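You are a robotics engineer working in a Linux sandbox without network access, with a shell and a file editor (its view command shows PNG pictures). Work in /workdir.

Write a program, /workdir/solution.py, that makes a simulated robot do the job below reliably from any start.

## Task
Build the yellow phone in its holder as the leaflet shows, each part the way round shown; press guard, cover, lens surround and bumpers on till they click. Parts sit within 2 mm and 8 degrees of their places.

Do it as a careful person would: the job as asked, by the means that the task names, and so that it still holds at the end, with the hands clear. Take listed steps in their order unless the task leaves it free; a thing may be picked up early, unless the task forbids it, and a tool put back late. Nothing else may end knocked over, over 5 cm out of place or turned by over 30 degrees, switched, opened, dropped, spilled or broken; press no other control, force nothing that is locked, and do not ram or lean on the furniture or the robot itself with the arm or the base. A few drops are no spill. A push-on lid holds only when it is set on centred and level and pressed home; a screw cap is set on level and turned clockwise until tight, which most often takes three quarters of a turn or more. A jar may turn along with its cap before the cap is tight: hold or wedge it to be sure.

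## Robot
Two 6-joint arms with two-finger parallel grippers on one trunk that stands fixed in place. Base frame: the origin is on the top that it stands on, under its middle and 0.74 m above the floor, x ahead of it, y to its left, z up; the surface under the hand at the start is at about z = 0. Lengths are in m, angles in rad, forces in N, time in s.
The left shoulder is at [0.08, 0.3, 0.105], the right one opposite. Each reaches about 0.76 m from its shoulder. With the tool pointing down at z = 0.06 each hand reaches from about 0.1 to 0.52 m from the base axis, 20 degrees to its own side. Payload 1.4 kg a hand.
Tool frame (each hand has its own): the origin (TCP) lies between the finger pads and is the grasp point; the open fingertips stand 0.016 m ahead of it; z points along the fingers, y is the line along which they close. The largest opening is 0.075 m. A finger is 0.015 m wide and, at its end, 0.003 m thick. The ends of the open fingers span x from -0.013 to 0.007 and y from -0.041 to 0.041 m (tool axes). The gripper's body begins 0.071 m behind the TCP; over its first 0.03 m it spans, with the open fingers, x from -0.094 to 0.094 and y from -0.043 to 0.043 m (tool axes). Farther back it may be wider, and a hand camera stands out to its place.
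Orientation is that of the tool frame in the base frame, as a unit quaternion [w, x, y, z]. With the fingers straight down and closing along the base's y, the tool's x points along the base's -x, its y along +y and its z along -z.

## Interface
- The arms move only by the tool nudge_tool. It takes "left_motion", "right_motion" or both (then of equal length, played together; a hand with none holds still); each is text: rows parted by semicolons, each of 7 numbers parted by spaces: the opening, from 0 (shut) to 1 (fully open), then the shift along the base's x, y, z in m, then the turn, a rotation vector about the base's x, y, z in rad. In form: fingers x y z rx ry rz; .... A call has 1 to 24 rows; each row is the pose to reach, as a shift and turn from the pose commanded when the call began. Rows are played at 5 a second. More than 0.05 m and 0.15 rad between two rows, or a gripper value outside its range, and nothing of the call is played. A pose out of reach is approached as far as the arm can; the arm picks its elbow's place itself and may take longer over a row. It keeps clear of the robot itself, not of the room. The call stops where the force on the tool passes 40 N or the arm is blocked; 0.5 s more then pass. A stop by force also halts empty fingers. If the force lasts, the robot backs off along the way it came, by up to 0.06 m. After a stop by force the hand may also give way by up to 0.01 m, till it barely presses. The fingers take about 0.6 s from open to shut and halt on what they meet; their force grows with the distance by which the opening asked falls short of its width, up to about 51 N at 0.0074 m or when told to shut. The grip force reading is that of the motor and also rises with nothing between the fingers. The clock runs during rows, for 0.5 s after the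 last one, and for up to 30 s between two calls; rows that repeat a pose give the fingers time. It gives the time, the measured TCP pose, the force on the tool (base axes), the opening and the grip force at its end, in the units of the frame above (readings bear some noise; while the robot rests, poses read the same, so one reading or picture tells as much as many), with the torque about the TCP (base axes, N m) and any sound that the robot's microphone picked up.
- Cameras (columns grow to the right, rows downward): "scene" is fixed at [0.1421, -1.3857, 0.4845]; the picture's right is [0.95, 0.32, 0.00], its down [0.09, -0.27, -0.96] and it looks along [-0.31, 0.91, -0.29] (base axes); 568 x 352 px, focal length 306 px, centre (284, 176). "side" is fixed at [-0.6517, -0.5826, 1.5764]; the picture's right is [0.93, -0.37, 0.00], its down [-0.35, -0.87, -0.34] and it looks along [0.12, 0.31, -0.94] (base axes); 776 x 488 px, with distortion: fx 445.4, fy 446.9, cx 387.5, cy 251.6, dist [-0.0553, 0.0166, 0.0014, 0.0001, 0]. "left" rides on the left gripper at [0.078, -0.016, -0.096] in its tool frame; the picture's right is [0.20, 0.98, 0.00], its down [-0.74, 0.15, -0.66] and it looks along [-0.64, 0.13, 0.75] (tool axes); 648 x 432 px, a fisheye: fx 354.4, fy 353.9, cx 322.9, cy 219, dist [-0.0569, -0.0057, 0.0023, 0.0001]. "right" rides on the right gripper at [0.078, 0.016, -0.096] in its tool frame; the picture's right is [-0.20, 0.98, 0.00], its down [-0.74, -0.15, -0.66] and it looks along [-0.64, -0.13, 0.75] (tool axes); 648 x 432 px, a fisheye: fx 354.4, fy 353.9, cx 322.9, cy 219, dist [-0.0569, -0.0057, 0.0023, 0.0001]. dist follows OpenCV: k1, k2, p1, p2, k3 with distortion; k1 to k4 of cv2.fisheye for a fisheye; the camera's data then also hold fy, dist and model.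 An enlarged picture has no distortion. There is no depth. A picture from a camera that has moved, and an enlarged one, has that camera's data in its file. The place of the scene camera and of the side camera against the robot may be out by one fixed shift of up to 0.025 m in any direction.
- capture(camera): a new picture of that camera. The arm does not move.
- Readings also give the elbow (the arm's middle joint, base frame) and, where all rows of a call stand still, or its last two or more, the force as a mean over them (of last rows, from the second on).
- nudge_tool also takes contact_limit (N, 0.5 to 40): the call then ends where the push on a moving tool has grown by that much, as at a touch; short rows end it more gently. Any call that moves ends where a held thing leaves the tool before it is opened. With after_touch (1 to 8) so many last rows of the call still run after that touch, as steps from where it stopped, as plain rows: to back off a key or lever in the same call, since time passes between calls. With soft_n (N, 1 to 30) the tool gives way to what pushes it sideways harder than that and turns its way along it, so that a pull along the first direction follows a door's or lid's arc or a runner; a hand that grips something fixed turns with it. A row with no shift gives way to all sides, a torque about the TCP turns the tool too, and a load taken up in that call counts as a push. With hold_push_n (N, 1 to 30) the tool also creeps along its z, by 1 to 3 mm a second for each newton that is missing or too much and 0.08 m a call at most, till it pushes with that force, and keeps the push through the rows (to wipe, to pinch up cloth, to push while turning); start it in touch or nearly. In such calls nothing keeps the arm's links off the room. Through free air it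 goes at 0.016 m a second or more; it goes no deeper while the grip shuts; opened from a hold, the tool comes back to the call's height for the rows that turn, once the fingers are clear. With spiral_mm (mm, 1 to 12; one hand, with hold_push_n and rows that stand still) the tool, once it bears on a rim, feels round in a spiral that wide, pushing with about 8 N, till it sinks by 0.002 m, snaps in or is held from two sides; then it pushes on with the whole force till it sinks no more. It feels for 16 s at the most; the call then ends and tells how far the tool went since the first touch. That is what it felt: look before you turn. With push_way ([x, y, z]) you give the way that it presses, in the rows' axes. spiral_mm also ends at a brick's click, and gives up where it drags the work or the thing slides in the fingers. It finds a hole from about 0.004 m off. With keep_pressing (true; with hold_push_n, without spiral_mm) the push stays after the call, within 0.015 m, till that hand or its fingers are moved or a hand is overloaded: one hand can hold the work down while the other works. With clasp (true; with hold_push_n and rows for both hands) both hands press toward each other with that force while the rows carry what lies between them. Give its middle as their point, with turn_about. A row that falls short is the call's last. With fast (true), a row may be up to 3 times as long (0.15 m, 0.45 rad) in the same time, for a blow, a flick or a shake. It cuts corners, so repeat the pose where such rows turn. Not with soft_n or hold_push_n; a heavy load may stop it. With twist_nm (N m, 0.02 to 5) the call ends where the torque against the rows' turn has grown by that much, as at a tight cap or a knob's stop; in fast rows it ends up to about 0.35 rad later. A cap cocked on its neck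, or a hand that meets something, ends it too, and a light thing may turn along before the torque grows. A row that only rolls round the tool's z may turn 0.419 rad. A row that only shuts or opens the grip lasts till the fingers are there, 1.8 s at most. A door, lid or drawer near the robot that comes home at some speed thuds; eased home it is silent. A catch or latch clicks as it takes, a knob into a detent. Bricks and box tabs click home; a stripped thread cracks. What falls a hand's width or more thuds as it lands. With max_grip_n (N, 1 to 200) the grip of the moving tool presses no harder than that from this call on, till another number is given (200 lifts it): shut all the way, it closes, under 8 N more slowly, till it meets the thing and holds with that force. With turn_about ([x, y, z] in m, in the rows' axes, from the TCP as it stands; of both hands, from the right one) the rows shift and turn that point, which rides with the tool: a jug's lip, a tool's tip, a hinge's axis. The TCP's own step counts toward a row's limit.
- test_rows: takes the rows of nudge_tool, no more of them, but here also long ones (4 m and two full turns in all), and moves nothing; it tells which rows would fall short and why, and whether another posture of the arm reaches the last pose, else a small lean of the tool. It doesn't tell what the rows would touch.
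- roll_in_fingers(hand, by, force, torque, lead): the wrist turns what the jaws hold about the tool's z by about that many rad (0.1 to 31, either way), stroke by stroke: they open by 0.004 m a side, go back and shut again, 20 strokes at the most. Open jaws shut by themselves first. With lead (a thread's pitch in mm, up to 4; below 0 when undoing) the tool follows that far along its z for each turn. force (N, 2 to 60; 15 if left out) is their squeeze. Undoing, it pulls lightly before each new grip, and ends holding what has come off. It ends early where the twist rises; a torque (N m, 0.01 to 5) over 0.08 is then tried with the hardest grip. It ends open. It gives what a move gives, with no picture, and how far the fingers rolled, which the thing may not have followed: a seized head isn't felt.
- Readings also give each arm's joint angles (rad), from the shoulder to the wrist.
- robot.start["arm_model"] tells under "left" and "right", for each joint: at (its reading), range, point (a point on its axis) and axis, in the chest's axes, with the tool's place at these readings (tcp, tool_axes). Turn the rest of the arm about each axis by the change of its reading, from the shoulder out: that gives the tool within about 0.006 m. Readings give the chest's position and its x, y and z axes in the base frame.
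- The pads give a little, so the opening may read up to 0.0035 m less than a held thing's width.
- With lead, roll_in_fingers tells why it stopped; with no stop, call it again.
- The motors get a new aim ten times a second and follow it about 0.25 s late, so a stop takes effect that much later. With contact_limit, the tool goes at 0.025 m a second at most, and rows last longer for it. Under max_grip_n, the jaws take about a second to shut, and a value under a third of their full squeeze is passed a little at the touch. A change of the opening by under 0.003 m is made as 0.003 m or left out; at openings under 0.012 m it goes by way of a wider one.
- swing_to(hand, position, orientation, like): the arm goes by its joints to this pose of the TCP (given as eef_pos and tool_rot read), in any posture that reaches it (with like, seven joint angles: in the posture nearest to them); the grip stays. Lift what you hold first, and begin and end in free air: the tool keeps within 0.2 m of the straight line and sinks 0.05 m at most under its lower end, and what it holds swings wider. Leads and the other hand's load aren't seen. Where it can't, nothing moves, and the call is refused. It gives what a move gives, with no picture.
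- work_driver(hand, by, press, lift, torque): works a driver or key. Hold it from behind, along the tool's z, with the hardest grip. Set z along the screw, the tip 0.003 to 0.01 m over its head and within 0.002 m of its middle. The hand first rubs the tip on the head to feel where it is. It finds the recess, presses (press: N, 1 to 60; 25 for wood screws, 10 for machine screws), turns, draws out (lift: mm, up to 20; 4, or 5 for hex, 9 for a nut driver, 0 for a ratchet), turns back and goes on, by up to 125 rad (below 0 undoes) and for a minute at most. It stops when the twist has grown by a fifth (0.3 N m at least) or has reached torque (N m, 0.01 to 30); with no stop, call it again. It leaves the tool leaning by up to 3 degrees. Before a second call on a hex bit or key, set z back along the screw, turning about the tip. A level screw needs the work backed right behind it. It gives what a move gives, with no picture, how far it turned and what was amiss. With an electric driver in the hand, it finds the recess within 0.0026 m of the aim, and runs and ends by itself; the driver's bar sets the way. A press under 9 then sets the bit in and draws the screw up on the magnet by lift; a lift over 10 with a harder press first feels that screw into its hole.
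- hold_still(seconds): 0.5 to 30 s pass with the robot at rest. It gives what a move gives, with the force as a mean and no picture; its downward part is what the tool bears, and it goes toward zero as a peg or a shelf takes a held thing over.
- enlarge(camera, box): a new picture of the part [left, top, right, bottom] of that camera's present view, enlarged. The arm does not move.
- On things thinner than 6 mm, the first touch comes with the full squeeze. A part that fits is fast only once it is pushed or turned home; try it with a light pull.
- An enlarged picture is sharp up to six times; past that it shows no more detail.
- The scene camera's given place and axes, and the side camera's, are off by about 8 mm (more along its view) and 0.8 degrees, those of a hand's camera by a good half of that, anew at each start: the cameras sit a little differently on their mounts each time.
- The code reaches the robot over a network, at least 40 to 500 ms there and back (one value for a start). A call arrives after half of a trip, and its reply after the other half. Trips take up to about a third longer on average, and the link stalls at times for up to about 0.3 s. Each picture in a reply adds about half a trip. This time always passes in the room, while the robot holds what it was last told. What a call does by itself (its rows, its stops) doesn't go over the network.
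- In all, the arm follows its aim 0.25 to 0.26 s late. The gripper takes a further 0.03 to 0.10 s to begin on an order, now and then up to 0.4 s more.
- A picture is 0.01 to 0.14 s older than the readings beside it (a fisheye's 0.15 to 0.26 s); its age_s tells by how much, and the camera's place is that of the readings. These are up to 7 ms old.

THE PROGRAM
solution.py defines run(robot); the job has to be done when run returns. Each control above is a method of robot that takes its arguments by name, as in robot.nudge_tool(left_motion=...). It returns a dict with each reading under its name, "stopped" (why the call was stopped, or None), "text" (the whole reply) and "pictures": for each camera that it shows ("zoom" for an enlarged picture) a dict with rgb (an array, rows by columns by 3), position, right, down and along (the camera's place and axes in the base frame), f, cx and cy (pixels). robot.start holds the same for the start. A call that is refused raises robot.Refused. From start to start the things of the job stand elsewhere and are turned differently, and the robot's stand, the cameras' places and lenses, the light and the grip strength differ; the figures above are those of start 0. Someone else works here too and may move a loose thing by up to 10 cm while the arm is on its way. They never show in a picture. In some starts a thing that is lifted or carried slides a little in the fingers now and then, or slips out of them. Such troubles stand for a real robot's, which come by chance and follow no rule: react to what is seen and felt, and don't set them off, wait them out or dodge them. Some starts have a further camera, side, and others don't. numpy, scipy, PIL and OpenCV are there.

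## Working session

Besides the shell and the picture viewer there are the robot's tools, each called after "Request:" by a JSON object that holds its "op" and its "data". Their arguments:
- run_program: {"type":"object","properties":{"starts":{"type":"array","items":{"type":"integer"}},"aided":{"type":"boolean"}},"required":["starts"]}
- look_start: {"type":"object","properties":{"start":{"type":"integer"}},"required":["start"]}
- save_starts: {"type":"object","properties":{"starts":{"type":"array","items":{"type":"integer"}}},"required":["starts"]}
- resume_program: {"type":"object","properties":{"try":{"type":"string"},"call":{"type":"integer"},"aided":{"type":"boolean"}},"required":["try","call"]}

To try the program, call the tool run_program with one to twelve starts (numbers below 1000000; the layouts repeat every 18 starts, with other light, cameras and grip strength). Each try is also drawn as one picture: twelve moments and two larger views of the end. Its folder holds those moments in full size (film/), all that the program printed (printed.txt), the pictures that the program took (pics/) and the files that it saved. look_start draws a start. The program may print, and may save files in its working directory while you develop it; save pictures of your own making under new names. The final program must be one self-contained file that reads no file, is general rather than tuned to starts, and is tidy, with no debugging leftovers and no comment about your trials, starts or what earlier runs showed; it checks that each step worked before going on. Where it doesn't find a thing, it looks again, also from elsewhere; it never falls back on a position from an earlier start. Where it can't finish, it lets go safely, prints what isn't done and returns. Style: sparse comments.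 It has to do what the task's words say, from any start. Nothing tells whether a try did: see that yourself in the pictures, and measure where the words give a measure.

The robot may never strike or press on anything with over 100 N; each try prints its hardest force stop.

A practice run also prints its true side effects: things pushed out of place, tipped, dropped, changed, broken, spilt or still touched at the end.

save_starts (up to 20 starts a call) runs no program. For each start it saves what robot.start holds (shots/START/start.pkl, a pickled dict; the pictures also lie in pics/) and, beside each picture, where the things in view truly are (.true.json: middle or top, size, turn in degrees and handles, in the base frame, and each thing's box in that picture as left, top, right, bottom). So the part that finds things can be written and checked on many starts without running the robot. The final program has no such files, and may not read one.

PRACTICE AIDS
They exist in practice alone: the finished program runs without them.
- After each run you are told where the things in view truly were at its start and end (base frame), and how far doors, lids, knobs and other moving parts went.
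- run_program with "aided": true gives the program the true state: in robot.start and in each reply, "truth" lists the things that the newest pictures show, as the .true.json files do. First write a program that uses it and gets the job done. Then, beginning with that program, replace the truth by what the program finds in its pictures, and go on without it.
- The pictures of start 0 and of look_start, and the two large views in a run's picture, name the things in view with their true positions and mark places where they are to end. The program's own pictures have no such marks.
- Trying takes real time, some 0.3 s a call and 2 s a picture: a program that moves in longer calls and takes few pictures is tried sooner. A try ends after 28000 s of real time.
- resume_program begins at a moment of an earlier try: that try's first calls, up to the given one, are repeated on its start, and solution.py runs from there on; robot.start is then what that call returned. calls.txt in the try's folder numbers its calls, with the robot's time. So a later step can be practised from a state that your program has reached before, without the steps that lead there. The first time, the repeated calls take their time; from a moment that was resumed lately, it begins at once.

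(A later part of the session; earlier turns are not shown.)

```bash
cd /workdir && cat src/j_plan.py dev/common.py dev/e9.py dev/off.py
```

```text
TILTS = np.array([0, 8, -8, 16, -16, 24, -24, 32, -32, 39, -39]) * DEG
BODY = np.array([(x, y, -up) for x in np.linspace(-94, 94, 9) for y in (-43, 0, 43) for up in (87, 117)])


def hand_points(width, opening, margin):
    """Points round the room that the hand takes while it opens from one width to another."""
    rows = []
    for up in (0, 1, 2, 3.5, 5.5, 8, 12, 17, 24, 36, 55, 75):
        front, back, thick = finger_section(up)
        xs = np.linspace(back - margin, front + margin, 8 if up < 1 else 5)
        ys = np.linspace(width / 2 + 0.3, opening / 2 + thick + margin, 4 if up < 1 else 3)
        rows += [(x, side * y, -up) for x in xs for y in ys for side in (1, -1)
                 if up < 1 or x in xs[[0, -1]] or y == ys[-1]]
    return np.vstack([rows, BODY + 3 * Z])


def closing_ways(part):
    """The lines along which the fingers can close on a part, with its width along each."""
    R, size = part.T[:3, :3], part.kind.size
    if part.kind.symmetry:
        return [(s * R[:, i], size[i]) for i in (0, 1) for s in (1, -1) if abs(R[2, i]) < 0.65 and size[i] < 66]
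    if abs(R[2, 2]) > 0.97:
        return [(R @ turn(Z * a) @ X, size[0]) for a in np.arange(0, 360, 30) * DEG]
    return [(s * unit(np.cross(Z, R[:, 2])), size[0]) for s in (1, -1)]


def pad_area(part, tools):
    """The area in which a pad meets the part, and its middle's distance from the part's."""
    pad = np.stack(np.meshgrid(np.linspace(-5, 5, 11), 0, -np.arange(0.1, 9, 0.2)), -1).reshape(-1, 3)
    half = np.r_[part.kind.body.half, part.kind.body.z[1] / 2]
    holds = inv(part.T @ pose(half[2] * Z)) @ tools
    points = pad @ np.swapaxes(holds[:, :3, :3], 1, 2) + holds[:, None, :3, 3]
    on = (abs(points) < half).all(-1)
    if not part.kind.symmetry:
        on &= norm(points[..., :2]) < 3
    count = on.sum(1)
    return count * 0.2, norm((points * on[..., None]).sum(1) / np.maximum(count, 1)[:, None] * (1, 1, 0.3))


class Grasp:
    """A way to hold a part: the tool's pose, the part's width and the opening to come with."""

    def __init__(self, arm, tool, width, opening, cost):
        self.arm, self.tool, self.width, self.opening, self.cost = arm, tool, width, opening, cost


def grasp_families(part, relief):
    """For each closing line and tilt, the tool poses that hold the part and touch nothing else."""
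    kind = part.kind
    body = apply(part.T, kind.body.hull())
    middle, height = body.mean(0), kind.body.z[1]
    for way, width in closing_ways(part):
        down = unit(way[2] * way - Z)
        side = np.cross(way, down)
        top, span = ((middle - body) @ down).max(), ((body - middle) @ side).max()
        depths = [d for d in (1.0, 1.4, 1.9, 2.4, 3.0, 3.8, 4.6, 6) if d < 2 * top + 0.5]
        offsets = [u for u in (0, 2, -2, 4, -4, 7, -7) if abs(u) < span - 2] if span < 50 else (0, 15, -15, 30, -30)
        spots = np.array([middle + side * u + down * (d - top) for u in offsets for d in depths])
        openings = np.minimum(width + np.array([10, 6, 3.5]), OPEN)
        rooms = [hand_points(width, opening, margin) for opening, margin in zip(openings, (1.5, 1, 0.3))]
        for tilt in TILTS:
            tools = pose(spots, turn(way * tilt) @ np.c_[side, way, down])
            area, lever = pad_area(part, tools)
            free = np.array([relief.lift(tools, room) < -0.6 for room in rooms])
            choice = free.argmax(0)
            cost = 25 / (area + 1) + 1.2 * lever / (span + 3) + 4 * tilt ** 2 + np.array([0, 0.5, 2])[choice]
            good = free.any(0) & (area > min(8, 5 * height))
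            if good.any():
                yield tools[good], width, openings[choice[good]], cost[good]


def reach_cost(arm, tools):
    margin = np.minimum(arm.joints_for(tools)[1], arm.joints_for(shifted(tools, 30 * Z))[1] + 0.02)
    return np.where(margin > 0.04, np.maximum(0.25 - margin, 0) * 5, np.inf)


def turned_places(kind, place):
    """The poses in which a part sits rightly at a place."""
    n = kind.symmetry or 12
    return place @ pose(R=turn(Z * np.arange(n)[:, None] * 2 * np.pi / n))


def best_transfer(arms, part, goals, relief, floor):
    """The cheapest grasp that takes the part to one of the goals, or None."""
    families = list(grasp_families(part, relief))
    best = None
    if not families:
        return best
    moves = goals @ inv(part.T)
    firsts = np.array([f[0][0] for f in families])
    reach = [reach_cost(arm, firsts)[:, None] + reach_cost(arm, (moves @ firsts[:, None]).reshape(-1, 4, 4))
             .reshape(len(firsts), -1) for arm in arms]
    for i, (tools, width, openings, costs) in enumerate(families):
        room = hand_points(width, width + 1, 0.2)
        for k, move in enumerate(moves):
            a = int(np.argmin([r[i, k] for r in reach]))
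            if reach[a][i, k] + costs.min() >= (best[0].cost if best else np.inf):
                continue
            drop = np.maximum(relief.lift(move @ tools, room), 0)
            total = reach[a][i, k] + costs + 0.1 * drop + 0.8 * np.maximum(goals[k][2, 3] + drop - floor, 0)
            j = total.argmin()
            if not best or total[j] < best[0].cost:
                best = Grasp(arms[a], tools[j], width, openings[j], total[j]), goals[k], drop[j]
    return best


import pickle, time
np.set_printoptions(precision=2, suppress=True, linewidth=220)
LOG = []
def log(tag, arm, view, **kw):
    LOG.append(dict(tag=tag, side=arm.side, view=(dict(rgb=view.rgb, f=view.f[0], fy=view.f[1], cx=view.centre[0] + .5, cy=view.centre[1] + .5, dist=view.dist), view.T),
                    pic=dict(rgb=view.rgb), tool=arm.tool, opening=arm.opening, **kw))
def dump():
    pickle.dump(LOG, open('log.pkl', 'wb'))
TRACE = open('trace.txt', 'w')
def trace(*a):
    print(*a, file=TRACE, flush=True)
_play = Arm.play
def _traced_play(self, path, grip=None, **options):
    whole = _play(self, path, grip, **options)
    off = gap(path[-1], self.read)
    trace(self.reply['clock'], self.side[0], len(path), 'rows', options or '', 'at', self.tool[:3, 3], 'off', off[:3], off[3:] / DEG, 'F', self.force, 'op %.1f' % self.opening,
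          'gf', self.reply[self.side + '_grasp_force'], '' if whole else 'BROKEN', [l for l in self.reply['text'].split('\n') if l and not l.startswith(('left_', 'right_', 'chest', 'clock', 'left joints', 'right joints'))] or '')
    return whole
Arm.play = _traced_play
TRUTH = {}
def note_truth(reply):
    for t in reply.get('truth') or []:
        key = t['name'] + (str(np.round(t.get('centre', t.get('middle', [0, 0]))[:2], 2)) if 'bumper' in t['name'] else '')
        TRUTH[key] = t

_look = Arm.look
def wrap_truth(robot):
    note_truth(robot.start)
    for name in ('capture', 'enlarge'):
        def f(_f=getattr(robot, name), **kw):
            r = _f(**kw); note_truth(r); return r
        setattr(robot, name, f)
NAMES={'logic':LOGIC,'blue camera':BLUE,'large':LARGE,'earpiece':EARPIECE,'selfie':SELFIE,'port':PORT,'loudsp':SPEAKER,'motor':MOTOR,'guard':GUARD,'battery':BATTERY,'back cover':COVER,'surround':SURROUND,'bumper':BUMPER}
def parts_from_truth(bench):
    F = np.array(TRUTH['yellow phone frame']['centre']) * (1000, 1000, 0)
    for t in TRUTH.values():
        if 'centre' not in t: continue
        c = np.array(t['centre']) * 1000 - F
        if 'leaflet' in t['name']: bench.add_leaflet(pose((c[0] - 96.5, c[1], 0)))
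        for k, kind in NAMES.items():
            if k in t['name'] and t['tilt'] < 3:
                z = t['foot_top_z'][0] * 1000
                p = Part(kind, pose((c[0], c[1], z), turn(Z * (t['yaw'] + 90) * DEG)))
                bench.parts.append(p)
                if z > 14: bench.add_stand(p)

def sight(bench, arm, point, radius, wide, phone=False, held=None, G=None):
    view = arm.look(point, radius)
    others = bench.solids(point, 2 * radius, held) + (placed(held.kind.shape.solids, arm.tool @ G) if held else [])
    covered = any(p.seated and p.kind is COVER for p in bench.parts)
    doubt, reaches = ([3, 3, 2.5] + [0.5 * DEG] * 3, (6, 4, 2, 1, 0.5)) if wide else ([1, 1, 1] + [0.2 * DEG] * 3, (2, 1, 0.5))
    fit = arm.fit_rig(view, doubt, reaches, (1, 0, 0) if phone else (1, 0.3, 0.6), covered, others)
    trace('  rig %.2f' % fit.support, fit.count, gap(fit.T, arm.tool)[:3], gap(fit.T, arm.tool)[3:] / DEG, 'sd', np.sqrt(np.diag(fit.covariance))[:3])
    if fit.count > 30:
        arm.local = gap(fit.T, arm.true_pose(arm.q, arm.errors))
    view.T = arm.camera
    return view

def steady(arm, T, grip=None):
    arm.circle(T, np.linspace(4, 0, 14), 0.5, grip)

def refit(bench, arm, view, part, wide):
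    f = fit_part(view, part.kind, part.T, doubt_in(pose(), (2, 2, 0.05), (.1, .1, 4)), (3, 1.5, .7, .4) if wide else (1, .6, .3), arm.hand_solids() + bench.solids(part.middle, 50, part))
    trace('  part %.2f' % f.support, f.count, gap(f.T, part.T)[:3], gap(f.T, part.T)[3:] / DEG)
    part.T = f.T

def pick(bench, part, grasp):
    arm = grasp.arm
    G = inv(grasp.tool) @ part.T
    arm.travel(shifted(grasp.tool, 45 * Z), max(grasp.opening, 40))
    arm.line(shifted(grasp.tool, 18 * Z), rest=1)
    v = sight(bench, arm, part.middle, 70, True); refit(bench, arm, v, part, True); log('over', arm, v, T=part.T, kind=part.kind.name)
    arm.line(shifted(part.T @ inv(G), 4 * Z), grasp.opening, pace=5)
    for k in range(3):
        arm.circle(part.T @ inv(G), np.linspace(2.5, 0, 12), 0.6)
        v = sight(bench, arm, part.middle, 60, False); refit(bench, arm, v, part, False)
        miss = gap(part.T @ inv(G), arm.tool); trace('  miss', miss[:3], miss[3:] / DEG)
        if abs(miss[2]) < .35 and norm(miss[:2]) < .8: break
    log('at', arm, v, T=part.T, kind=part.kind.name)
    arm.fingers(0); arm.fingers(0)
    G = inv(arm.tool) @ part.T; G[1, 3] = 0
    trace('  held', arm.opening, grasp.width)
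    arm.line(shifted(arm.tool, 35 * Z), pace=10)
    return G

def in_hand(bench, arm, view, part, G, wide):
    T = arm.tool @ G
    f = fit_part(view, part.kind, T, doubt_in(arm.tool, (1, .5, .4), (1, 3, 1.5)) if wide else doubt_in(arm.tool, (.3, .3, .15), (.5, 1.5, .7)), (2, 1, .5, .3) if wide else (.8, .4, .3), arm.hand_solids(margin=.2))
    N = inv(arm.tool) @ f.T
    trace('  in hand %.2f' % f.support, f.count, gap(N, G)[:3], gap(N, G)[3:] / DEG, 'G', N[:3, 3])
    return N

def place(bench, part, grasp, goal, G):
    arm, kind = grasp.arm, part.kind
    relief = bench.relief(part)
    radius = max(45, kind.radius + 15)
    arm.travel(shifted(goal @ inv(G), 40 * Z))
    arm.line(shifted(goal @ inv(G), 14 * Z), rest=1)
    v = sight(bench, arm, goal[:3, 3] + 8 * Z, radius, True, True, part, G); G = in_hand(bench, arm, v, part, G, True); log('above', arm, v, T=arm.tool @ G, kind=kind.name)
    mouth = {GUARD: PARTITION, COVER: RIM, SURROUND: COVER_TOP + 2, BUMPER: COVER_TOP + 2}.get(kind, PARTITION) - goal[2, 3]
    drop = max(relief.lift(goal @ inv(G), hand_points(grasp.width, grasp.width + 1, .2)), 0)
    trace('  mouth', mouth, 'drop', drop)
    high = max(mouth, drop) + 1.5
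    for k in range(3):
        arm.circle(shifted(goal @ inv(G), high * Z), np.linspace(3, 0, 14), 0.4)
        v = sight(bench, arm, goal[:3, 3] + 4 * Z, radius, False, True, part, G); G = in_hand(bench, arm, v, part, G, False)
        miss = gap(shifted(goal, high * Z), arm.tool @ G); trace('  miss', miss[:3], miss[3:] / DEG)
        if norm(miss[:2]) < .3: break
    log('near', arm, v, T=arm.tool @ G, kind=kind.name)
    arm.circle(shifted(goal @ inv(G), (drop - 2) * Z), np.r_[1, 1.5, 2, 2.5, np.linspace(3, 0, 14)], 0.2)
    v = sight(bench, arm, goal[:3, 3] + 4 * Z, radius, False, True, part, G); G = in_hand(bench, arm, v, part, G, False)
    miss = gap(arm.tool @ G, goal); trace('  down at', miss[:3], miss[3:] / DEG, 'tips', arm.tool[2, 3])
    log('down', arm, v, T=arm.tool @ G, kind=kind.name)
    arm.circle(shifted(goal @ inv(G), (miss[2] - .5) * Z), [0, 0])
    arm.fingers(min(grasp.width + 3.5, OPEN))
    arm.line(shifted(arm.tool, 14 * Z), pace=5)
    arm.fingers(min(grasp.width + 30, OPEN))
    part.T = goal
    v = sight(bench, arm, goal[:3, 3] + 4 * Z, radius, False, True)
    f = fit_part(v, kind, goal, doubt_in(goal, (1, 1, 1), (5, 5, 3)), (2, 1, .5, .3), arm.hand_solids() + bench.solids(part.middle, 50, part))
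    trace('  RESULT', kind.name, '%.2f' % f.support, gap(f.T, goal)[:3], gap(f.T, goal)[3:] / DEG)
    log('left', arm, v, T=f.T, kind=kind.name)
    part.seated = True
    if kind.clicks:
        T = pose(goal[:3, 3] + Z * kind.body.z[1], arm.tool[:3, :3])
        if kind is SURROUND: T[:3, 3] += (0, -8, 0)
        arm.line(shifted(T, 8 * Z), 0, rest=3)
        for depth in (1, 3, 6, 10, 15):
            arm.line(shifted(T, -depth * Z), pace=2, rest=2)
            trace('  press', depth, arm.reply.get('sound'), arm.reply['text'][-300:].replace('\n', ' | '))
        arm.line(shifted(T, 14 * Z), rest=1); arm.fingers(OPEN)
        v = sight(bench, arm, goal[:3, 3] + 4 * Z, radius, False, True); log('pressed', arm, v, T=goal, kind=kind.name)
    arm.line(shifted(arm.tool, 30 * Z))

def run(robot):
    wrap_truth(robot)
    arms = [Arm(robot, s) for s in ('left', 'right')]
    for a in arms: park(a)
    try:
        for a in arms:
            out = 1 if a.side == 'left' else -1
            settle_in(a)
            for x, y in [(155, 140), (25, 140), (-105, 140), (25, 280)]:
                P = np.array([x, y * out, 9.]); T = facing(a, P, 150)
                if T is None: continue
                a.travel(T); v = a.look(P, 110)
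                fit = a.fit_rig(v, [3, 3, 2.5] + [0.5 * DEG] * 3, (7, 4, 2, 1, 0.7), (1, 0.3, 0.6))
                if fit.count > 60: a.note_sighting(fit)
            park(a)
        bench = Bench(); parts_from_truth(bench); last = None
        for kind in ORDER:
            ps = [p for p in bench.parts if p.kind is kind and not p.seated]
            if not ps: continue
            part = ps[0]; spot = kind.places[sum(q.seated and q.kind is kind for q in bench.parts)]
            b = best_transfer(arms, part, turned_places(kind, spot), bench.relief(part), PARTITION - 1 if spot[2, 3] < 15 else spot[2, 3] + .5)
            if not b: trace('no plan', kind.name); bench.parts.remove(part); continue
            grasp, goal, drop = b
            trace('=====', kind.name, grasp.arm.side, 'cost %.1f drop %.1f' % (grasp.cost, drop), 'tips', apply(inv(part.T), grasp.tool[:3, 3]), 'tilt', (np.pi - tilt_of(grasp.tool)) / DEG, grasp.width, grasp.opening)
            if last and last is not grasp.arm: park(last)
            last = grasp.arm
            place(bench, part, grasp, goal, pick(bench, part, grasp))
        park(last)
    finally:
        dump()
import sys,pickle,glob,time; sys.path.insert(0,'/workdir')
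from lib import *
np.set_printoptions(precision=2,suppress=True,linewidth=200)
NAMES={'logic':LOGIC,'blue camera':BLUE,'large':LARGE,'earpiece':EARPIECE,'selfie':SELFIE,'port':PORT,'loudsp':SPEAKER,'motor':MOTOR,'guard':GUARD,'battery':BATTERY,'back cover':COVER,'surround':SURROUND,'bumper':BUMPER}
def truth(d):
    T=pickle.load(open(d+'/truth.pkl','rb')); F=np.array(T['yellow phone frame']['centre'])*(1000,1000,0); out=[]
    for t in T.values():
        for k,kind in NAMES.items():
            if k in t['name'] and 'centre' in t and t['centre'][2]>0:
                c=np.array(t['centre'])*1000-F; z=t['foot_top_z'][0]*1000
                out.append((kind,pose((c[0],c[1],z),turn(Z*(t['yaw']+90)*DEG)),t['tilt'],c))
    return out
import json,types
def layout(s):
    T={}
    for f in glob.glob(f'shots/{s}/pics/*.true.json'):
        for t in json.load(open(f))['things']:
            if 'centre' in t: T[t['name']+str(t['centre'])]=t
    for f in glob.glob(f'runs/013_start{s}/truth.pkl'):
        for t in pickle.load(open(f,'rb')).values():
            if 'centre' in t: T[t['name']+str(t['centre'])]=t
    for t in T.values():
        for k,o in (('logic',(80,135)),('guard',(80,205)),('back cover',(110,0)),('port',(-5,-170)),('frame',(0,0))):
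            if k in t['name']: F=np.r_[np.array(t['centre'][:2])*1000-o,0]
    bench=Bench(); foot=pose((200,0,0))
    for t in T.values():
        c=np.array(t['centre'])*1000-F
        if 'leaflet' in t['name']: foot=pose((c[0]-96.5,c[1],0))
        for k,kind in NAMES.items():
            if k in t['name']:
                z=t['foot_top_z'][0]*1000; P=Part(kind,pose((c[0],c[1],z),turn(Z*(t['yaw']+90)*DEG))); P.tilt=t['tilt']
                if t['tilt']>3:
                    R=turn(Z*(t['yaw']+90)*DEG)@turn(X*t['tilt']*DEG); P.T=pose(c-R[:,2]*kind.size[2]/2,R); P.T[2,3]+=max(z,0)-P.bottom
                bench.parts.append(P)
                if z>14: bench.add_stand(P)
    bench.add_leaflet(foot); bench.foot=foot
    robot=types.SimpleNamespace(start=pickle.load(open(f'shots/{s}/start.pkl','rb')))
    arms=[Arm(robot,x) for x in ('left','right')]
    for a in arms: a.base=pose(-F)
    return bench,arms,F
```

```bash
cd /workdir && cat dev/t7.py dev/t10.py dev/t11.py dev/lsheet.py dev/crop.py; head -c 5000 truth_all.txt
```

```text
from off import *
for s in map(int,sys.argv[1:]):
    bench,arms,F=layout(s); out=[]; t0=time.time()
    for kind in ORDER:
        ps=[p for p in bench.parts if p.kind is kind and not p.seated]
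        if not ps: out.append(kind.name[:4]+':none'); continue
        p=ps[0]; place=kind.places[sum(q.seated and q.kind is kind for q in bench.parts)]
        if p.tilt>3: out.append(kind.name[:4]+':tipped')
        else:
            b=best_transfer(arms,p,turned_places(kind,place),bench.relief(p),PARTITION-1 if place[2,3]<15 else place[2,3]+.5)
            out.append(kind.name[:4]+(':--' if not b else ':%s%.1f/d%.1f/t%d'%(b[0].arm.side[0],b[0].cost,b[2],(np.pi-tilt_of(b[0].tool))/DEG)))
        p.T=place; p.seated=True
    print(s,F[:2],'%.0fs'%(time.time()-t0),' '.join(out),flush=True)
from off import *
class FakeArm(Arm):
    def __init__(s,l):
        s.balance=[np.array([0.455, 1, 1.43])]; s.errors=np.zeros(15); s.set(l)
    def set(s,l,shift=True):
        s.opening=l['opening']; s.lens_pose=inv(l['tool']@(pose(.85*Z) if shift else pose()))@l['view'][1]
if __name__=='__main__':
  for d in sorted(glob.glob('runs/013_*')):
    L=pickle.load(open(d+'/log.pkl','rb')); T=pickle.load(open(d+'/truth.pkl','rb'))
    print(d,layout(int(d.split('start')[1]))[0].foot[:2,3])
    for l in L:
        if l['tag']=='tile' and l['P'][0]>100:
            s,F=find_leaflet(View(*l['view'])); print('  ',l['P'][1],'%.1f'%s,F is not None and (F[0,3],round(np.arctan2(F[1,0],F[0,0])/DEG,1)),end='')
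    print()
from t10 import *
for s in sys.argv[1:]:
    d='runs/013_start'+s; L=[l for l in pickle.load(open(d+'/log.pkl','rb')) if l['tag']=='tile']; tr=truth(d)
    b=Bench(); t0=time.time(); F=find_leaflet([View(*l['view']) for l in L]); print(d,F[:2,3],layout(int(s))[0].foot[:2,3],time.time()-t0); b.add_leaflet(F)
    arms={}; found=[]
    for i,l in enumerate(L):
        a=arms.setdefault(l['side'],FakeArm(l)); a.set(l); t0=time.time(); sg=Sight(View(*l['view']),a,b); t1=time.time()
        f=sift(sg,KINDS,l['P'],(300,300)); print('%.1f+%.1f'%(t1-t0,time.time()-t1),end=' ')
        for p in f: p.i=i
        found+=f
    print(); keep=[]
    for p in sorted(found,key=lambda p:-p.worth):
        if any(overlap(p,q) for q in keep): continue
        keep.append(p); k,T,tilt,c=min(tr,key=lambda t:norm(t[3]-p.middle))
        yaw=(gap(p.T,T)[5]/DEG+180/(k.symmetry or 360))%(360/(k.symmetry or 360))-180/(k.symmetry or 360)
        print('  %-16s v%2d w%5.0f sh%.2f su%.2f'%(p.kind.name,p.i,p.worth,p.share,p.support),p.middle.round(),'t%.0f'%(tilt_of(p.T)/DEG), ('err %.1f yaw %.0f t%d'%(norm(p.middle-c),yaw,tilt) if k is p.kind and norm(p.middle-c)<15 else 'FALSE %s %.0f'%(k.name,norm(p.middle-c))))
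    print('  missed',[(k.name,c) for k,T,t,c in tr if not any(p.kind is k and norm(p.middle-c)<15 for p in keep)])
import cv2,numpy as np,pickle,sys
L=pickle.load(open(sys.argv[1]+'/log.pkl','rb')); cols=int(sys.argv[2]); S=int(sys.argv[3]); a=[]
for i in map(int,sys.argv[4:]):
    im=L[i]['pic']['rgb'][::-1,::-1,::-1]; k=S/max(im.shape[:2]); im=cv2.resize(im,None,fx=k,fy=k,interpolation=cv2.INTER_AREA)
    c=np.zeros((S,S,3),np.uint8); c[:im.shape[0],:im.shape[1]]=im[:S,:S]
    cv2.putText(c,'%d %s'%(i,L[i]['tag']),(4,14),0,0.5,(0,255,255),1); a.append(c)
while len(a)%cols: a.append(a[0]*0)
cv2.imwrite('/workdir/pics/a.jpg',np.vstack([np.hstack(a[i:i+cols]) for i in range(0,len(a),cols)]),[1,88])
import cv2,numpy as np,pickle,sys
L=pickle.load(open(sys.argv[1]+'/log.pkl','rb')); cols=int(sys.argv[2]); S=int(sys.argv[3]); a=[]
for w in sys.argv[4:]:
    i,*c=w.split(':'); i=int(i); im=L[i]['pic']['rgb'][::-1,::-1,::-1]
    if c:
        h=int(c[0]); u,v=(int(c[1]),int(c[2])) if len(c)>1 else (324,324); im=im[max(v-h,0):v+h,max(u-h,0):u+h]
    k=S/max(im.shape[:2]); im=cv2.resize(im,None,fx=k,fy=k,interpolation=cv2.INTER_AREA if k<1 else cv2.INTER_CUBIC)
    c=np.zeros((S,S,3),np.uint8); c[:im.shape[0],:im.shape[1]]=im[:S,:S]
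    cv2.putText(c,'%d %s'%(i,L[i]['tag']),(4,14),0,0.5,(0,255,255),1); a.append(c)
while len(a)%cols: a.append(a[0]*0)
cv2.imwrite('/workdir/pics/a.jpg',np.vstack([np.hstack(a[i:i+cols]) for i in range(0,len(a),cols)]),[1,88])
=== start 0 ['scene', 'right', 'left', 'side'] [0.3963, 0.2969, 0.1117] [0.3983, -0.2969, 0.1194] [0.0, -0.0, 0.1053]
  black loudspeaker        [0.534, -0.156, 0.013] [0.021, 0.017, 0.007] -79.0 0 [0.009, 0.016]
  blue camera module       [0.427, 0.002, 0.013] [0.012, 0.012, 0.008] 84.0 0 [0.009, 0.017]
  green logic board        [0.45, 0.125, 0.018] [0.025, 0.055, 0.003] -90.0 0 [0.016, 0.019]
  green port board         [0.365, -0.18, 0.018] [0.021, 0.016, 0.004] -90.0 0 [0.016, 0.02]
  large camera module      [0.479, 0.233, 0.013] [0.015, 0.015, 0.008] 152.0 0 [0.009, 0.017]
  orange corner bumper     [0.238, -0.299, 0.003] [0.01, 0.01, 0.006] -180.0 0 [0.0, 0.006]
  orange corner bumper     [0.245, -0.223, 0.012] [0.01, 0.01, 0.006] 120.0 0 [0.009, 0.015]
  orange corner bumper     [0.257, -0.075, 0.012] [0.01, 0.01, 0.006] 71.0 0 [0.009, 0.015]
  orange-banded battery    [0.432, -0.13, 0.013] [0.06, 0.055, 0.008] 103.0 0 [0.009, 0.017]
  red earpiece             [0.319, 0.161, 0.012] [0.015, 0.01, 0.006] 174.0 0 [0.009, 0.015]
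  ribbed back cover        [0.48, -0.01, 0.019] [0.134, 0.059, 0.006] -90.0 0 [0.016, 0.022]
  selfie camera module     [0.53, 0.277, 0.003] [0.01, 0.01, 0.006] -36.0 0 [0.0, 0.006]
  silver lens surround     [0.465, -0.225, 0.018] [0.019, 0.034, 0.004] -90.0 0 [0.016, 0.02]
  vibration motor          [0.291, 0.067, 0.012] [0.016, 0.009, 0.006] -114.0 0 [0.009, 0.015]
  white board guard        [0.45, 0.195, 0.018] [0.028, 0.055, 0.004] -90.0 0 [0.016, 0.02]
  yellow polishing cloth   [0.458, -0.439, 0.016]
=== start 1 ['scene', 'right', 'left', 'side'] [0.3956, 0.2969, 0.1073] [0.3982, -0.2974, 0.1188] [0.0001, -0.0, 0.1051]
  black loudspeaker        [0.28, -0.092, 0.013] [0.021, 0.017, 0.007] 127.0 0 [0.009, 0.016]
  blue camera module       [0.272, 0.146, 0.013] [0.012, 0.012, 0.008] -177.0 0 [0.009, 0.017]
  blue work board          [0.28, 0.04, 0.009] [0.5, 0.32, 0.018] -90.0 0 [0.0, 0.018]
  green logic board        [0.35, 0.175, 0.018] [0.025, 0.055, 0.003] -90.0 0 [0.016, 0.019]
  green port board         [0.265, -0.13, 0.018] [0.021, 0.016, 0.004] -90.0 0 [0.016, 0.02]
  large camera module      [0.4, 0.332, 0.004] [0.015, 0.015, 0.008] -129.0 0 [0.0, 0.008]
  orange-banded battery    [0.405, -0.108, 0.013] [0.06, 0.055, 0.008] 104.0 0 [0.009, 0.017]
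  phone building leaflet   [0.555, 0.034, 0.133] [0.42, 0.193, 0.265] -90.0 0 [0.0, 0.265]
  purple screen cloth      [0.367, 0.508, 0.014]
  ribbed back cover        [0.38, 0.04, 0.019] [0.134, 0.059, 0.006] -90.0 0 [0.016, 0.022]
  selfie camera module     [0.282, 0.287, 0.012] [0.01, 0.01, 0.006] -56.0 0 [0.009, 0.015]
  silver lens surround     [0.365, -0.175, 0.018] [0.019, 0.034, 0.004] -90.0 0 [0.016, 0.02]
  white board guard        [0.35, 0.245, 0.018] [0.028, 0.055, 0.004] -90.0 0 [0.016, 0.02]
  yellow phone frame       [0.27, 0.04, 0.016] [0.14, 0.066, 0.014] -90.0 0 [0.009, 0.024]
  yellow polishing cloth   [0.358, -0.389, 0.016]
=== start 2 ['scene', 'right', 'left', 'side'] [0.3944, 0.2969, 0.1131] [0.3979, -0.2973, 0.1193] [0.0, 0.0, 0.1048]
  black loudspeaker        [0.365, -0.125, 0.013] [0.021, 0.017, 0.007] -90.0 0 [0.009, 0.016]
  blue camera module       [0.442, 0.282, 0.004] [0.012, 0.012, 0.008] -109.0 0 [0.0, 0.008]
  green logic board        [0.45, 0.125, 0.018] [0.025, 0.055, 0.003] -90.0 0 [0.016, 0.019]
  green port board         [0.365, -0.18, 0.018] [0.021, 0.016, 0.004] -90.0 0 [0.016, 0.02]
  grey work board          [0.42, -0.275, -0.156] [0.56, 0.32, 0.018] -90.0 0 [-0.165, -0.147]
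  large camera module      [0.538, 0.107, 0.013] [0.015, 0.015, 0.008] -72.0 0 [0.009, 0.017]
  orange corner bumper     [0.252, -0.298, 0.003] [0.01, 0.01, 0.006] 143.0 0 [0.0, 0.006]
  orange corner bumper     [0.288, -0.143, 0.012] [0.01, 0.01, 0.006] 71.0 0 [0.009, 0.015]
  orange corner bumper     [0.329, 0.14, 0.012] [0.01, 0.01, 0.006] 42.0 0 [0.009, 0.015]
  orange-banded battery    [0.445, -0.144, 0.013] [0.06, 0.055, 0.008] 111.0 0 [0.009, 0.017]
  purple screen cloth      [0.467, 0.458, 0.014]
  ribbed back cover        [0.48, -0.01, 0.019] [0.134, 0.059, 0.006] -90.0 0 [0.016, 0.022]
  selfie camera module     [0.417, 0.133, 0.012] [0.01, 0.01, 0.006] -47.0 0 [0.009, 0.015]
  silver lens surround     [0.465, -0.225, 0.018] [0.019, 0.034, 0.004] -90.0 0 [0.016, 0.02]
  white board guard        [0.45, 0.195, 0.018] [0.028, 0.055, 0.004] -90.0 0 [0.016, 0.02]
  yellow polishing cloth   [0.458, -0.439, 0.016]
=== start 3 ['scene', 'right', 'left', 'side'] [0.3939, 0.2968, 0.1146] [0.3974, -0.2974, 0.1216] [-0.0001, -0.0002, 0.1051]
  black loudspeaker        [0.525, -0.153, 0.013] [0.021, 0.017, 0.007] -158.0 0 [0.009, 0.016]
  blue camera module       [0.464, 0.228, 0.004] [0.012, 0.012, 0.008] 72.0 0 [0.0, 0.008]
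  green logic board        [0.45, 0.075, 0.018] [0.025, 0.055, 0.003] -90.0 0 [0.016, 0.019]
  green port board         [0.365, -0.23, 0.018] [0.021, 0.016, 0.004] -90.0 0 [0.016, 0.02]
  la
```

View /workdir/start0/pics/000_side.png

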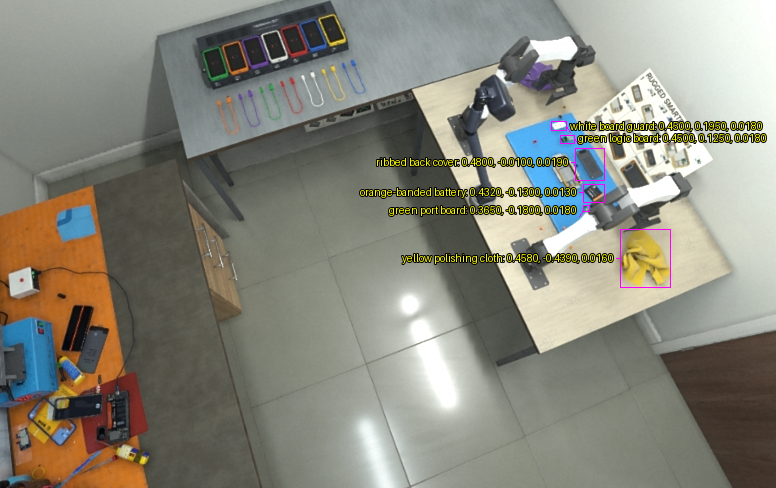

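```bash
cd /workdir && python3 - <<'E'
import pickle
L=pickle.load(open('runs/014_start1/log.pkl','rb'))
print(' '.join(f"{i}:{l['tag']}/{l['kind'][:4]}" for i,l in enumerate(L)))
E
head -60 runs/014_start1/trace.txt | cut -c1-200 | tail -30; python3 dev/lsheet.py runs/014_start1 4 380 0 1 3 5 6 7 9 11
```

```text
0:over/logi 1:at/logi 2:above/logi 3:near/logi 4:down/logi 5:left/logi 6:over/blue 7:at/blue 8:above/blue 9:near/blue 10:down/blue 11:left/blue 12:over/larg 13:at/larg 14:above/larg 15:near/larg 16:down/larg 17:left/larg 18:over/earp 19:at/earp 20:above/earp 21:near/earp 22:down/earp 23:left/earp 24:over/self 25:at/self 26:above/self 27:near/self 28:down/self 29:left/self 30:over/port 31:at/port 32:above/port 33:near/port 34:down/port 35:left/port 36:over/loud 37:at/loud 38:above/loud 39:near/loud 40:down/loud 41:left/loud 42:over/vibr 43:at/vibr 44:above/vibr 45:near/vibr 46:down/vibr 47:left/vibr 48:over/guar 49:at/guar 50:above/guar 51:near/guar 52:down/guar 53:left/guar 54:pressed/guar 55:over/batt 56:at/batt 57:above/batt 58:near/batt 59:down/batt 60:left/batt 61:over/cove 62:at/cove 63:above/cove 64:near/cove 65:down/cove 66:left/cove 67:pressed/cove 68:over/lens 69:at/lens 70:above/lens 71:near/lens 72:down/lens 73:left/lens 74:pressed/lens 75:over/bump 76:at/bump 77:above/bump 78:near/bump 79:down/bump 80:left/bump 81:pressed/bump
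  miss [ 0.08 -0.34  0.4 ] [ 0.19 -0.08 -0.05]
64.1 l 12 rows  at [ 78.91 135.83  15.31] off [ 1.17 -0.55  0.88] [ 0.15 -0.19 -0.06] F [-0.3 -1.2 -0.3] op 35.0 gf 0.1  
  rig 0.75 161 [-0.06 -0.25 -0.38] [ 0.01 -0.01 -0.01] sd [0.08 0.09 0.17]
  part 0.82 249 [-0.02  0.06  0.01] [0.   0.03 0.1 ]
  miss [ 1.22 -0.27  1.28] [ 0.14 -0.15  0.05]
67.3 l 12 rows  at [ 79.58 135.34  15.63] off [ 0.48 -0.02  0.58] [ 0.19 -0.04  0.04] F [0.  0.  0.1] op 35.0 gf 0.0  
  rig 0.75 166 [0.24 0.5  0.09] [ 0.   -0.01  0.05] sd [0.08 0.09 0.17]
  part 0.83 249 [-0.02 -0.03  0.01] [ 0.    0.03 -0.02]
  miss [ 0.24 -0.57  0.5 ] [ 0.18 -0.01 -0.02]
68.6 l 2 rows  at [ 79.49 135.74  15.81] off [0.81 0.08 0.48] [ 0.15 -0.15  0.04] F [-1.   0.5 -0.6] op 23.8 gf 54.2  
69.6 l 2 rows  at [ 79.49 135.74  15.81] off [0.81 0.08 0.48] [ 0.15 -0.15  0.04] F [ 0.5 -0.1 -0.8] op 23.8 gf 54.2  
  held 23.8 25.0
71.0 l 4 rows  at [ 78.11 136.33  48.03] off [ 1.36 -0.57  2.76] [-0.11 -0.32  0.  ] F [-1.6  0.4 -1.2] op 23.8 gf 53.7  
72.6 l 5 rows  at [-2.   34.29 50.56] off [1.43 0.13 2.53] [-0.12 -0.07  0.36] F [-0.8  1.5 -0.8] op 23.8 gf 54.4  
73.5 l 2 rows  at [-0.86 34.32 27.2 ] off [ 0.29  0.11 -0.09] [0.19 0.12 0.18] F [-1.3  1.2 -0.5] op 23.8 gf 54.4  
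  rig 0.86 118 [ 0.17  0.32 -0.02] [ 0.09 -0.05  0.04] sd [0.36 0.38 0.75]
  in hand 0.75 198 [-0.54  0.08 -0.13] [-1.64 -0.59  1.04] G [-1.1   0.08 -0.34]
  mouth 3.8999999999999986 drop 4.7962473680142566
77.1 l 14 rows  at [ 0.73 33.48 21.42] off [-1.82  0.8  -2.07] [0.15 0.75 0.17] F [ 0.1 -0.1  1.6] op 23.8 gf 54.1  
  rig 0.98 129 [ 0.54  0.57 -0.15] [-0.    0.02  0.08] sd [0.18 0.16 0.34]
  in hand 0.77 214 [ 0.04  0.02 -0.01] [-0.43  0.24  0.09] G [-1.06  0.1  -0.35]
  miss [-2.33  0.25 -2.02] [-0.28  0.47  0.17]
80.7 l 14 rows  at [-0.53 34.74 19.55] off [-0.52 -0.46 -0.27] [-0.16  0.16  0.07] F [-0.2 -0.7 -0.2] op 23.8 gf 54.1  
  rig 0.99 139 [-0.13 -0.24  0.03] [ 0.05 -0.02 -0.08] sd [0.19 0.15 0.32]
  in hand 0.74 208 [ 0.   -0.03 -0.03] [-0.39 -0.07 -0.04] G [-1.06  0.07 -0.38]
  miss [-0.4  -0.17 -0.35] [-0.6   0.24  0.1 ]
84.2 l 14 rows  at [-1.1  35.37 18.87] off [ 0.06 -1.06  0.38] [-0.38  0.07  0.18] F [ 0.9 -0.4 -0.3] op 23.8 gf 54.3  
  rig 0.99 135 [-0.14 -0.02 -0.13] [ 0.02 -0.   -0.02] sd [0.19 0.15 0.32]
  in hand 0.72 207 [-0.01 -0.04 -0.01] [-0.3   0.13 -0.07] G [-1.07  0.04 -0.39]
  miss [ 0.17 -0.98  0.48] [-0.7  -0.06  0.12]
```

View /workdir/pics/a.jpg

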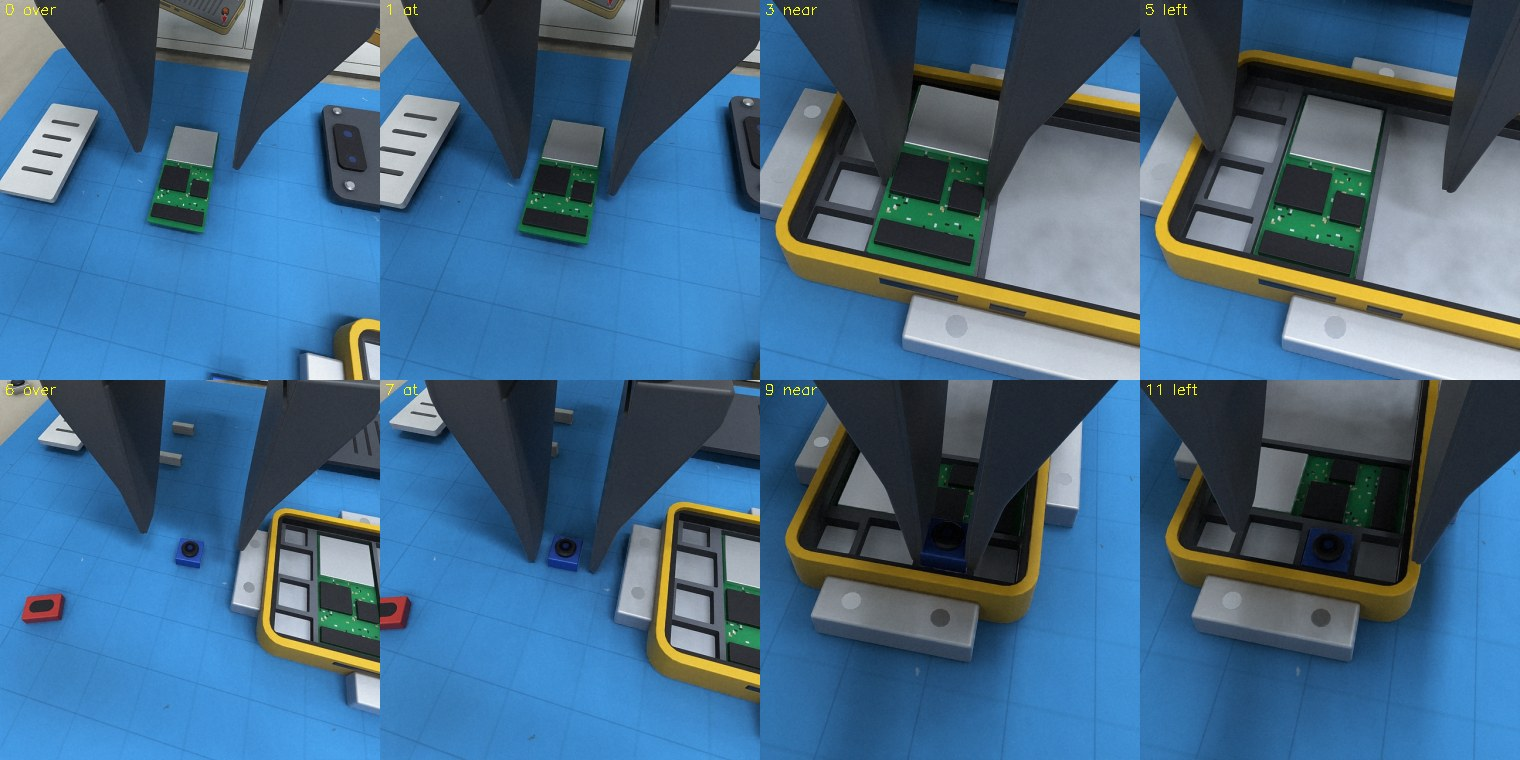

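```bash
cd /workdir && cat dev/e10.py | cut -c1-220 | head -70; cut -c1-210 runs/016_start1/printed.txt | head -50; grep -n "press\|snap" -A1 runs/015_start1/trace.txt | cut -c1-220 | head -40
```

```text
def run(robot):
    import types; a = Arm(types.SimpleNamespace(start=pickle.load(open('/workdir/shots/1/start.pkl','rb'))), 'left'); a.robot = robot; a.note(robot.start); a.grip = 0
    top = a.read.copy()
    a.aim = shifted(a.read, (0, 2, -16.3))
    for k in range(8):
        a.play([shifted(a.aim, -2.5 * Z), shifted(a.aim, -5 * Z), shifted(a.aim, -5 * Z)])
        print(a.read[:3, 3] - top[:3, 3], a.force, [l for l in a.reply['text'].split('\n') if 'heard' in l], a.reply['stopped'])
        if 'heard' in a.reply['text']: break
    a.play([shifted(top, -10 * Z), shifted(top, 20 * Z), shifted(top, 40 * Z)])
    rng = np.random.default_rng(0)
    def joint_dither(goal, amp, n, rows=1):
        q = a.chain.inverse(goal, a.q)[0]
        k = np.repeat(np.linspace(1, 0, n) * (-1) ** np.arange(n), rows)
        a.play(list(a.chain.forward(q + k[:, None] * amp * DEG)[0]))
    def circle(goal, r, n, rise):
        angles = np.arange(n) * np.pi / 2
        ways = np.c_[np.cos(angles), np.sin(angles), rise * np.cos(angles + 1)] * np.linspace(r, 0, n)[:, None]
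        a.play([shifted(goal, w) for w in ways])
    def integral(goal, n, gain):
        a.play([goal] * 2)
        for _ in range(n):
            e = gap(goal, a.read) * gain
            a.play([shifted(a.aim, e[:3], e[3:])] * 2)
    A = np.array([1, 1, 1, -1, 1, 1.])
    ways = dict(c4=lambda g: circle(g, 4, 16, .6), c3=lambda g: circle(g, 3, 14, 1.), j5x2=lambda g: joint_dither(g, .5 * A, 11, 2), j7x1=lambda g: joint_dither(g, .7 * A, 16, 1),
                j35x2=lambda g: joint_dither(g, .35 * A, 8, 2), i1=lambda g: integral(g, 1, 1), i3=lambda g: integral(g, 3, 1), i3g=lambda g: integral(g, 3, .7))
    for name, f in ways.items():
        E = []
        for k in range(12):
            goal = shifted(top, 40 * Z + rng.normal(size=3) * 3, rng.normal(size=3) * .01)
            a.play([shifted(goal, 6 * Z + rng.normal(size=3), rng.normal(size=3) * .005)] * 2)
            f(goal); E.append(gap(a.read, goal))
        E = np.array(E) / [1, 1, 1, DEG, DEG, DEG]
        print(name, 'mean', E.mean(0), 'sd', E.std(0), 'max', abs(E).max(0)[:3])
[ 0.07 -0.13 -0.31] [ 3.1 -0.5 12.8] [] None
[ 0.27 -0.29 -1.21] [ 2.8  0.3 16.7] ['heard: snap'] None
c4 mean [ 1.22  0.7   0.74  0.27 -0.32  0.09] sd [0.29 0.45 0.22 0.1  0.15 0.1 ] max [1.7  1.56 1.08]
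c3 mean [ 1.01  1.06  0.67  0.25 -0.39  0.03] sd [0.36 0.35 0.45 0.14 0.16 0.13] max [1.76 1.68 1.25]
j5x2 mean [ 0.9   1.13  0.78  0.37 -0.39  0.11] sd [0.32 0.35 0.47 0.12 0.1  0.1 ] max [1.39 1.79 1.48]
j7x1 mean [ 1.05  1.16  0.93  0.32 -0.31  0.01] sd [0.34 0.19 0.42 0.08 0.11 0.08] max [1.56 1.53 1.56]
j35x2 mean [ 0.98  1.21  0.87  0.29 -0.38  0.04] sd [0.34 0.34 0.33 0.14 0.09 0.12] max [1.46 1.81 1.31]
i1 mean [ 0.25  0.71 -0.36  0.14 -0.1   0.06] sd [0.53 0.57 0.52 0.19 0.17 0.12] max [1.13 1.56 1.6 ]
i3 mean [-0.07  0.1  -0.55  0.05  0.05  0.03] sd [0.43 0.41 0.75 0.14 0.11 0.13] max [0.68 0.84 1.6 ]
i3g mean [ 0.17  0.16 -0.17  0.06 -0.03 -0.03] sd [0.42 0.27 0.7  0.1  0.14 0.14] max [1.04 0.7  1.74]
```

```bash
cd /workdir && tail -45 runs/015_start1/trace.txt | cut -c1-200; python3 - <<'E'
import pickle
L=pickle.load(open('runs/013_start12/log.pkl','rb'))
print(' '.join(f"{i}:{l['tag']}{l.get('P','') if l['tag']=='tile' else ''}" for i,l in enumerate(L)))
E
```

```text
0:tile[-105.    0.    9.] 1:tile[25.  0.  9.] 2:tile[155. 140.   9.] 3:tile[ 25. 140.   9.] 4:tile[-105.  140.    9.] 5:tile[-105.  280.    9.] 6:tile[ 25. 280.   9.] 7:tile[155. 280.   9.] 8:red earpiece 9:red earpiece 10:tile[155.   0.   9.] 11:tile[ 155. -140.    9.] 12:tile[  25. -140.    9.] 13:tile[-105. -140.    9.] 14:tile[-105. -280.    9.] 15:tile[  25. -280.    9.] 16:tile[ 155. -280.    9.] 17:orange corner bumper 18:orange corner bumper 19:orange corner bumper 20:orange corner bumper 21:orange corner bumper 22:orange corner bumper 23:orange corner bumper
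```

```bash
cd /workdir && python3 dev/crop.py runs/013_start12 5 300 17:110 18:110 19:110 20:110 21:110 22:110 23:110 8:130 9:130; grep -n "snap\|press" runs/015_start1/printed.txt | head; cat runs/015_start1/printed.txt | cut -c1-200 | head -30
```

```text
Traceback (most recent call last):
  File "solution.py", line 1052, in run
    a = Arm(robot, 'left'); a.grip = 0
  File "solution.py", line 510, in __init__
    self.lens = {k: v for k, v in robot.start['pictures'][side].items() if k != 'rgb'}
                                  ~~~~~~~~~~~~~~~~~~~~~~~^^^^^^
KeyError: 'left'
```

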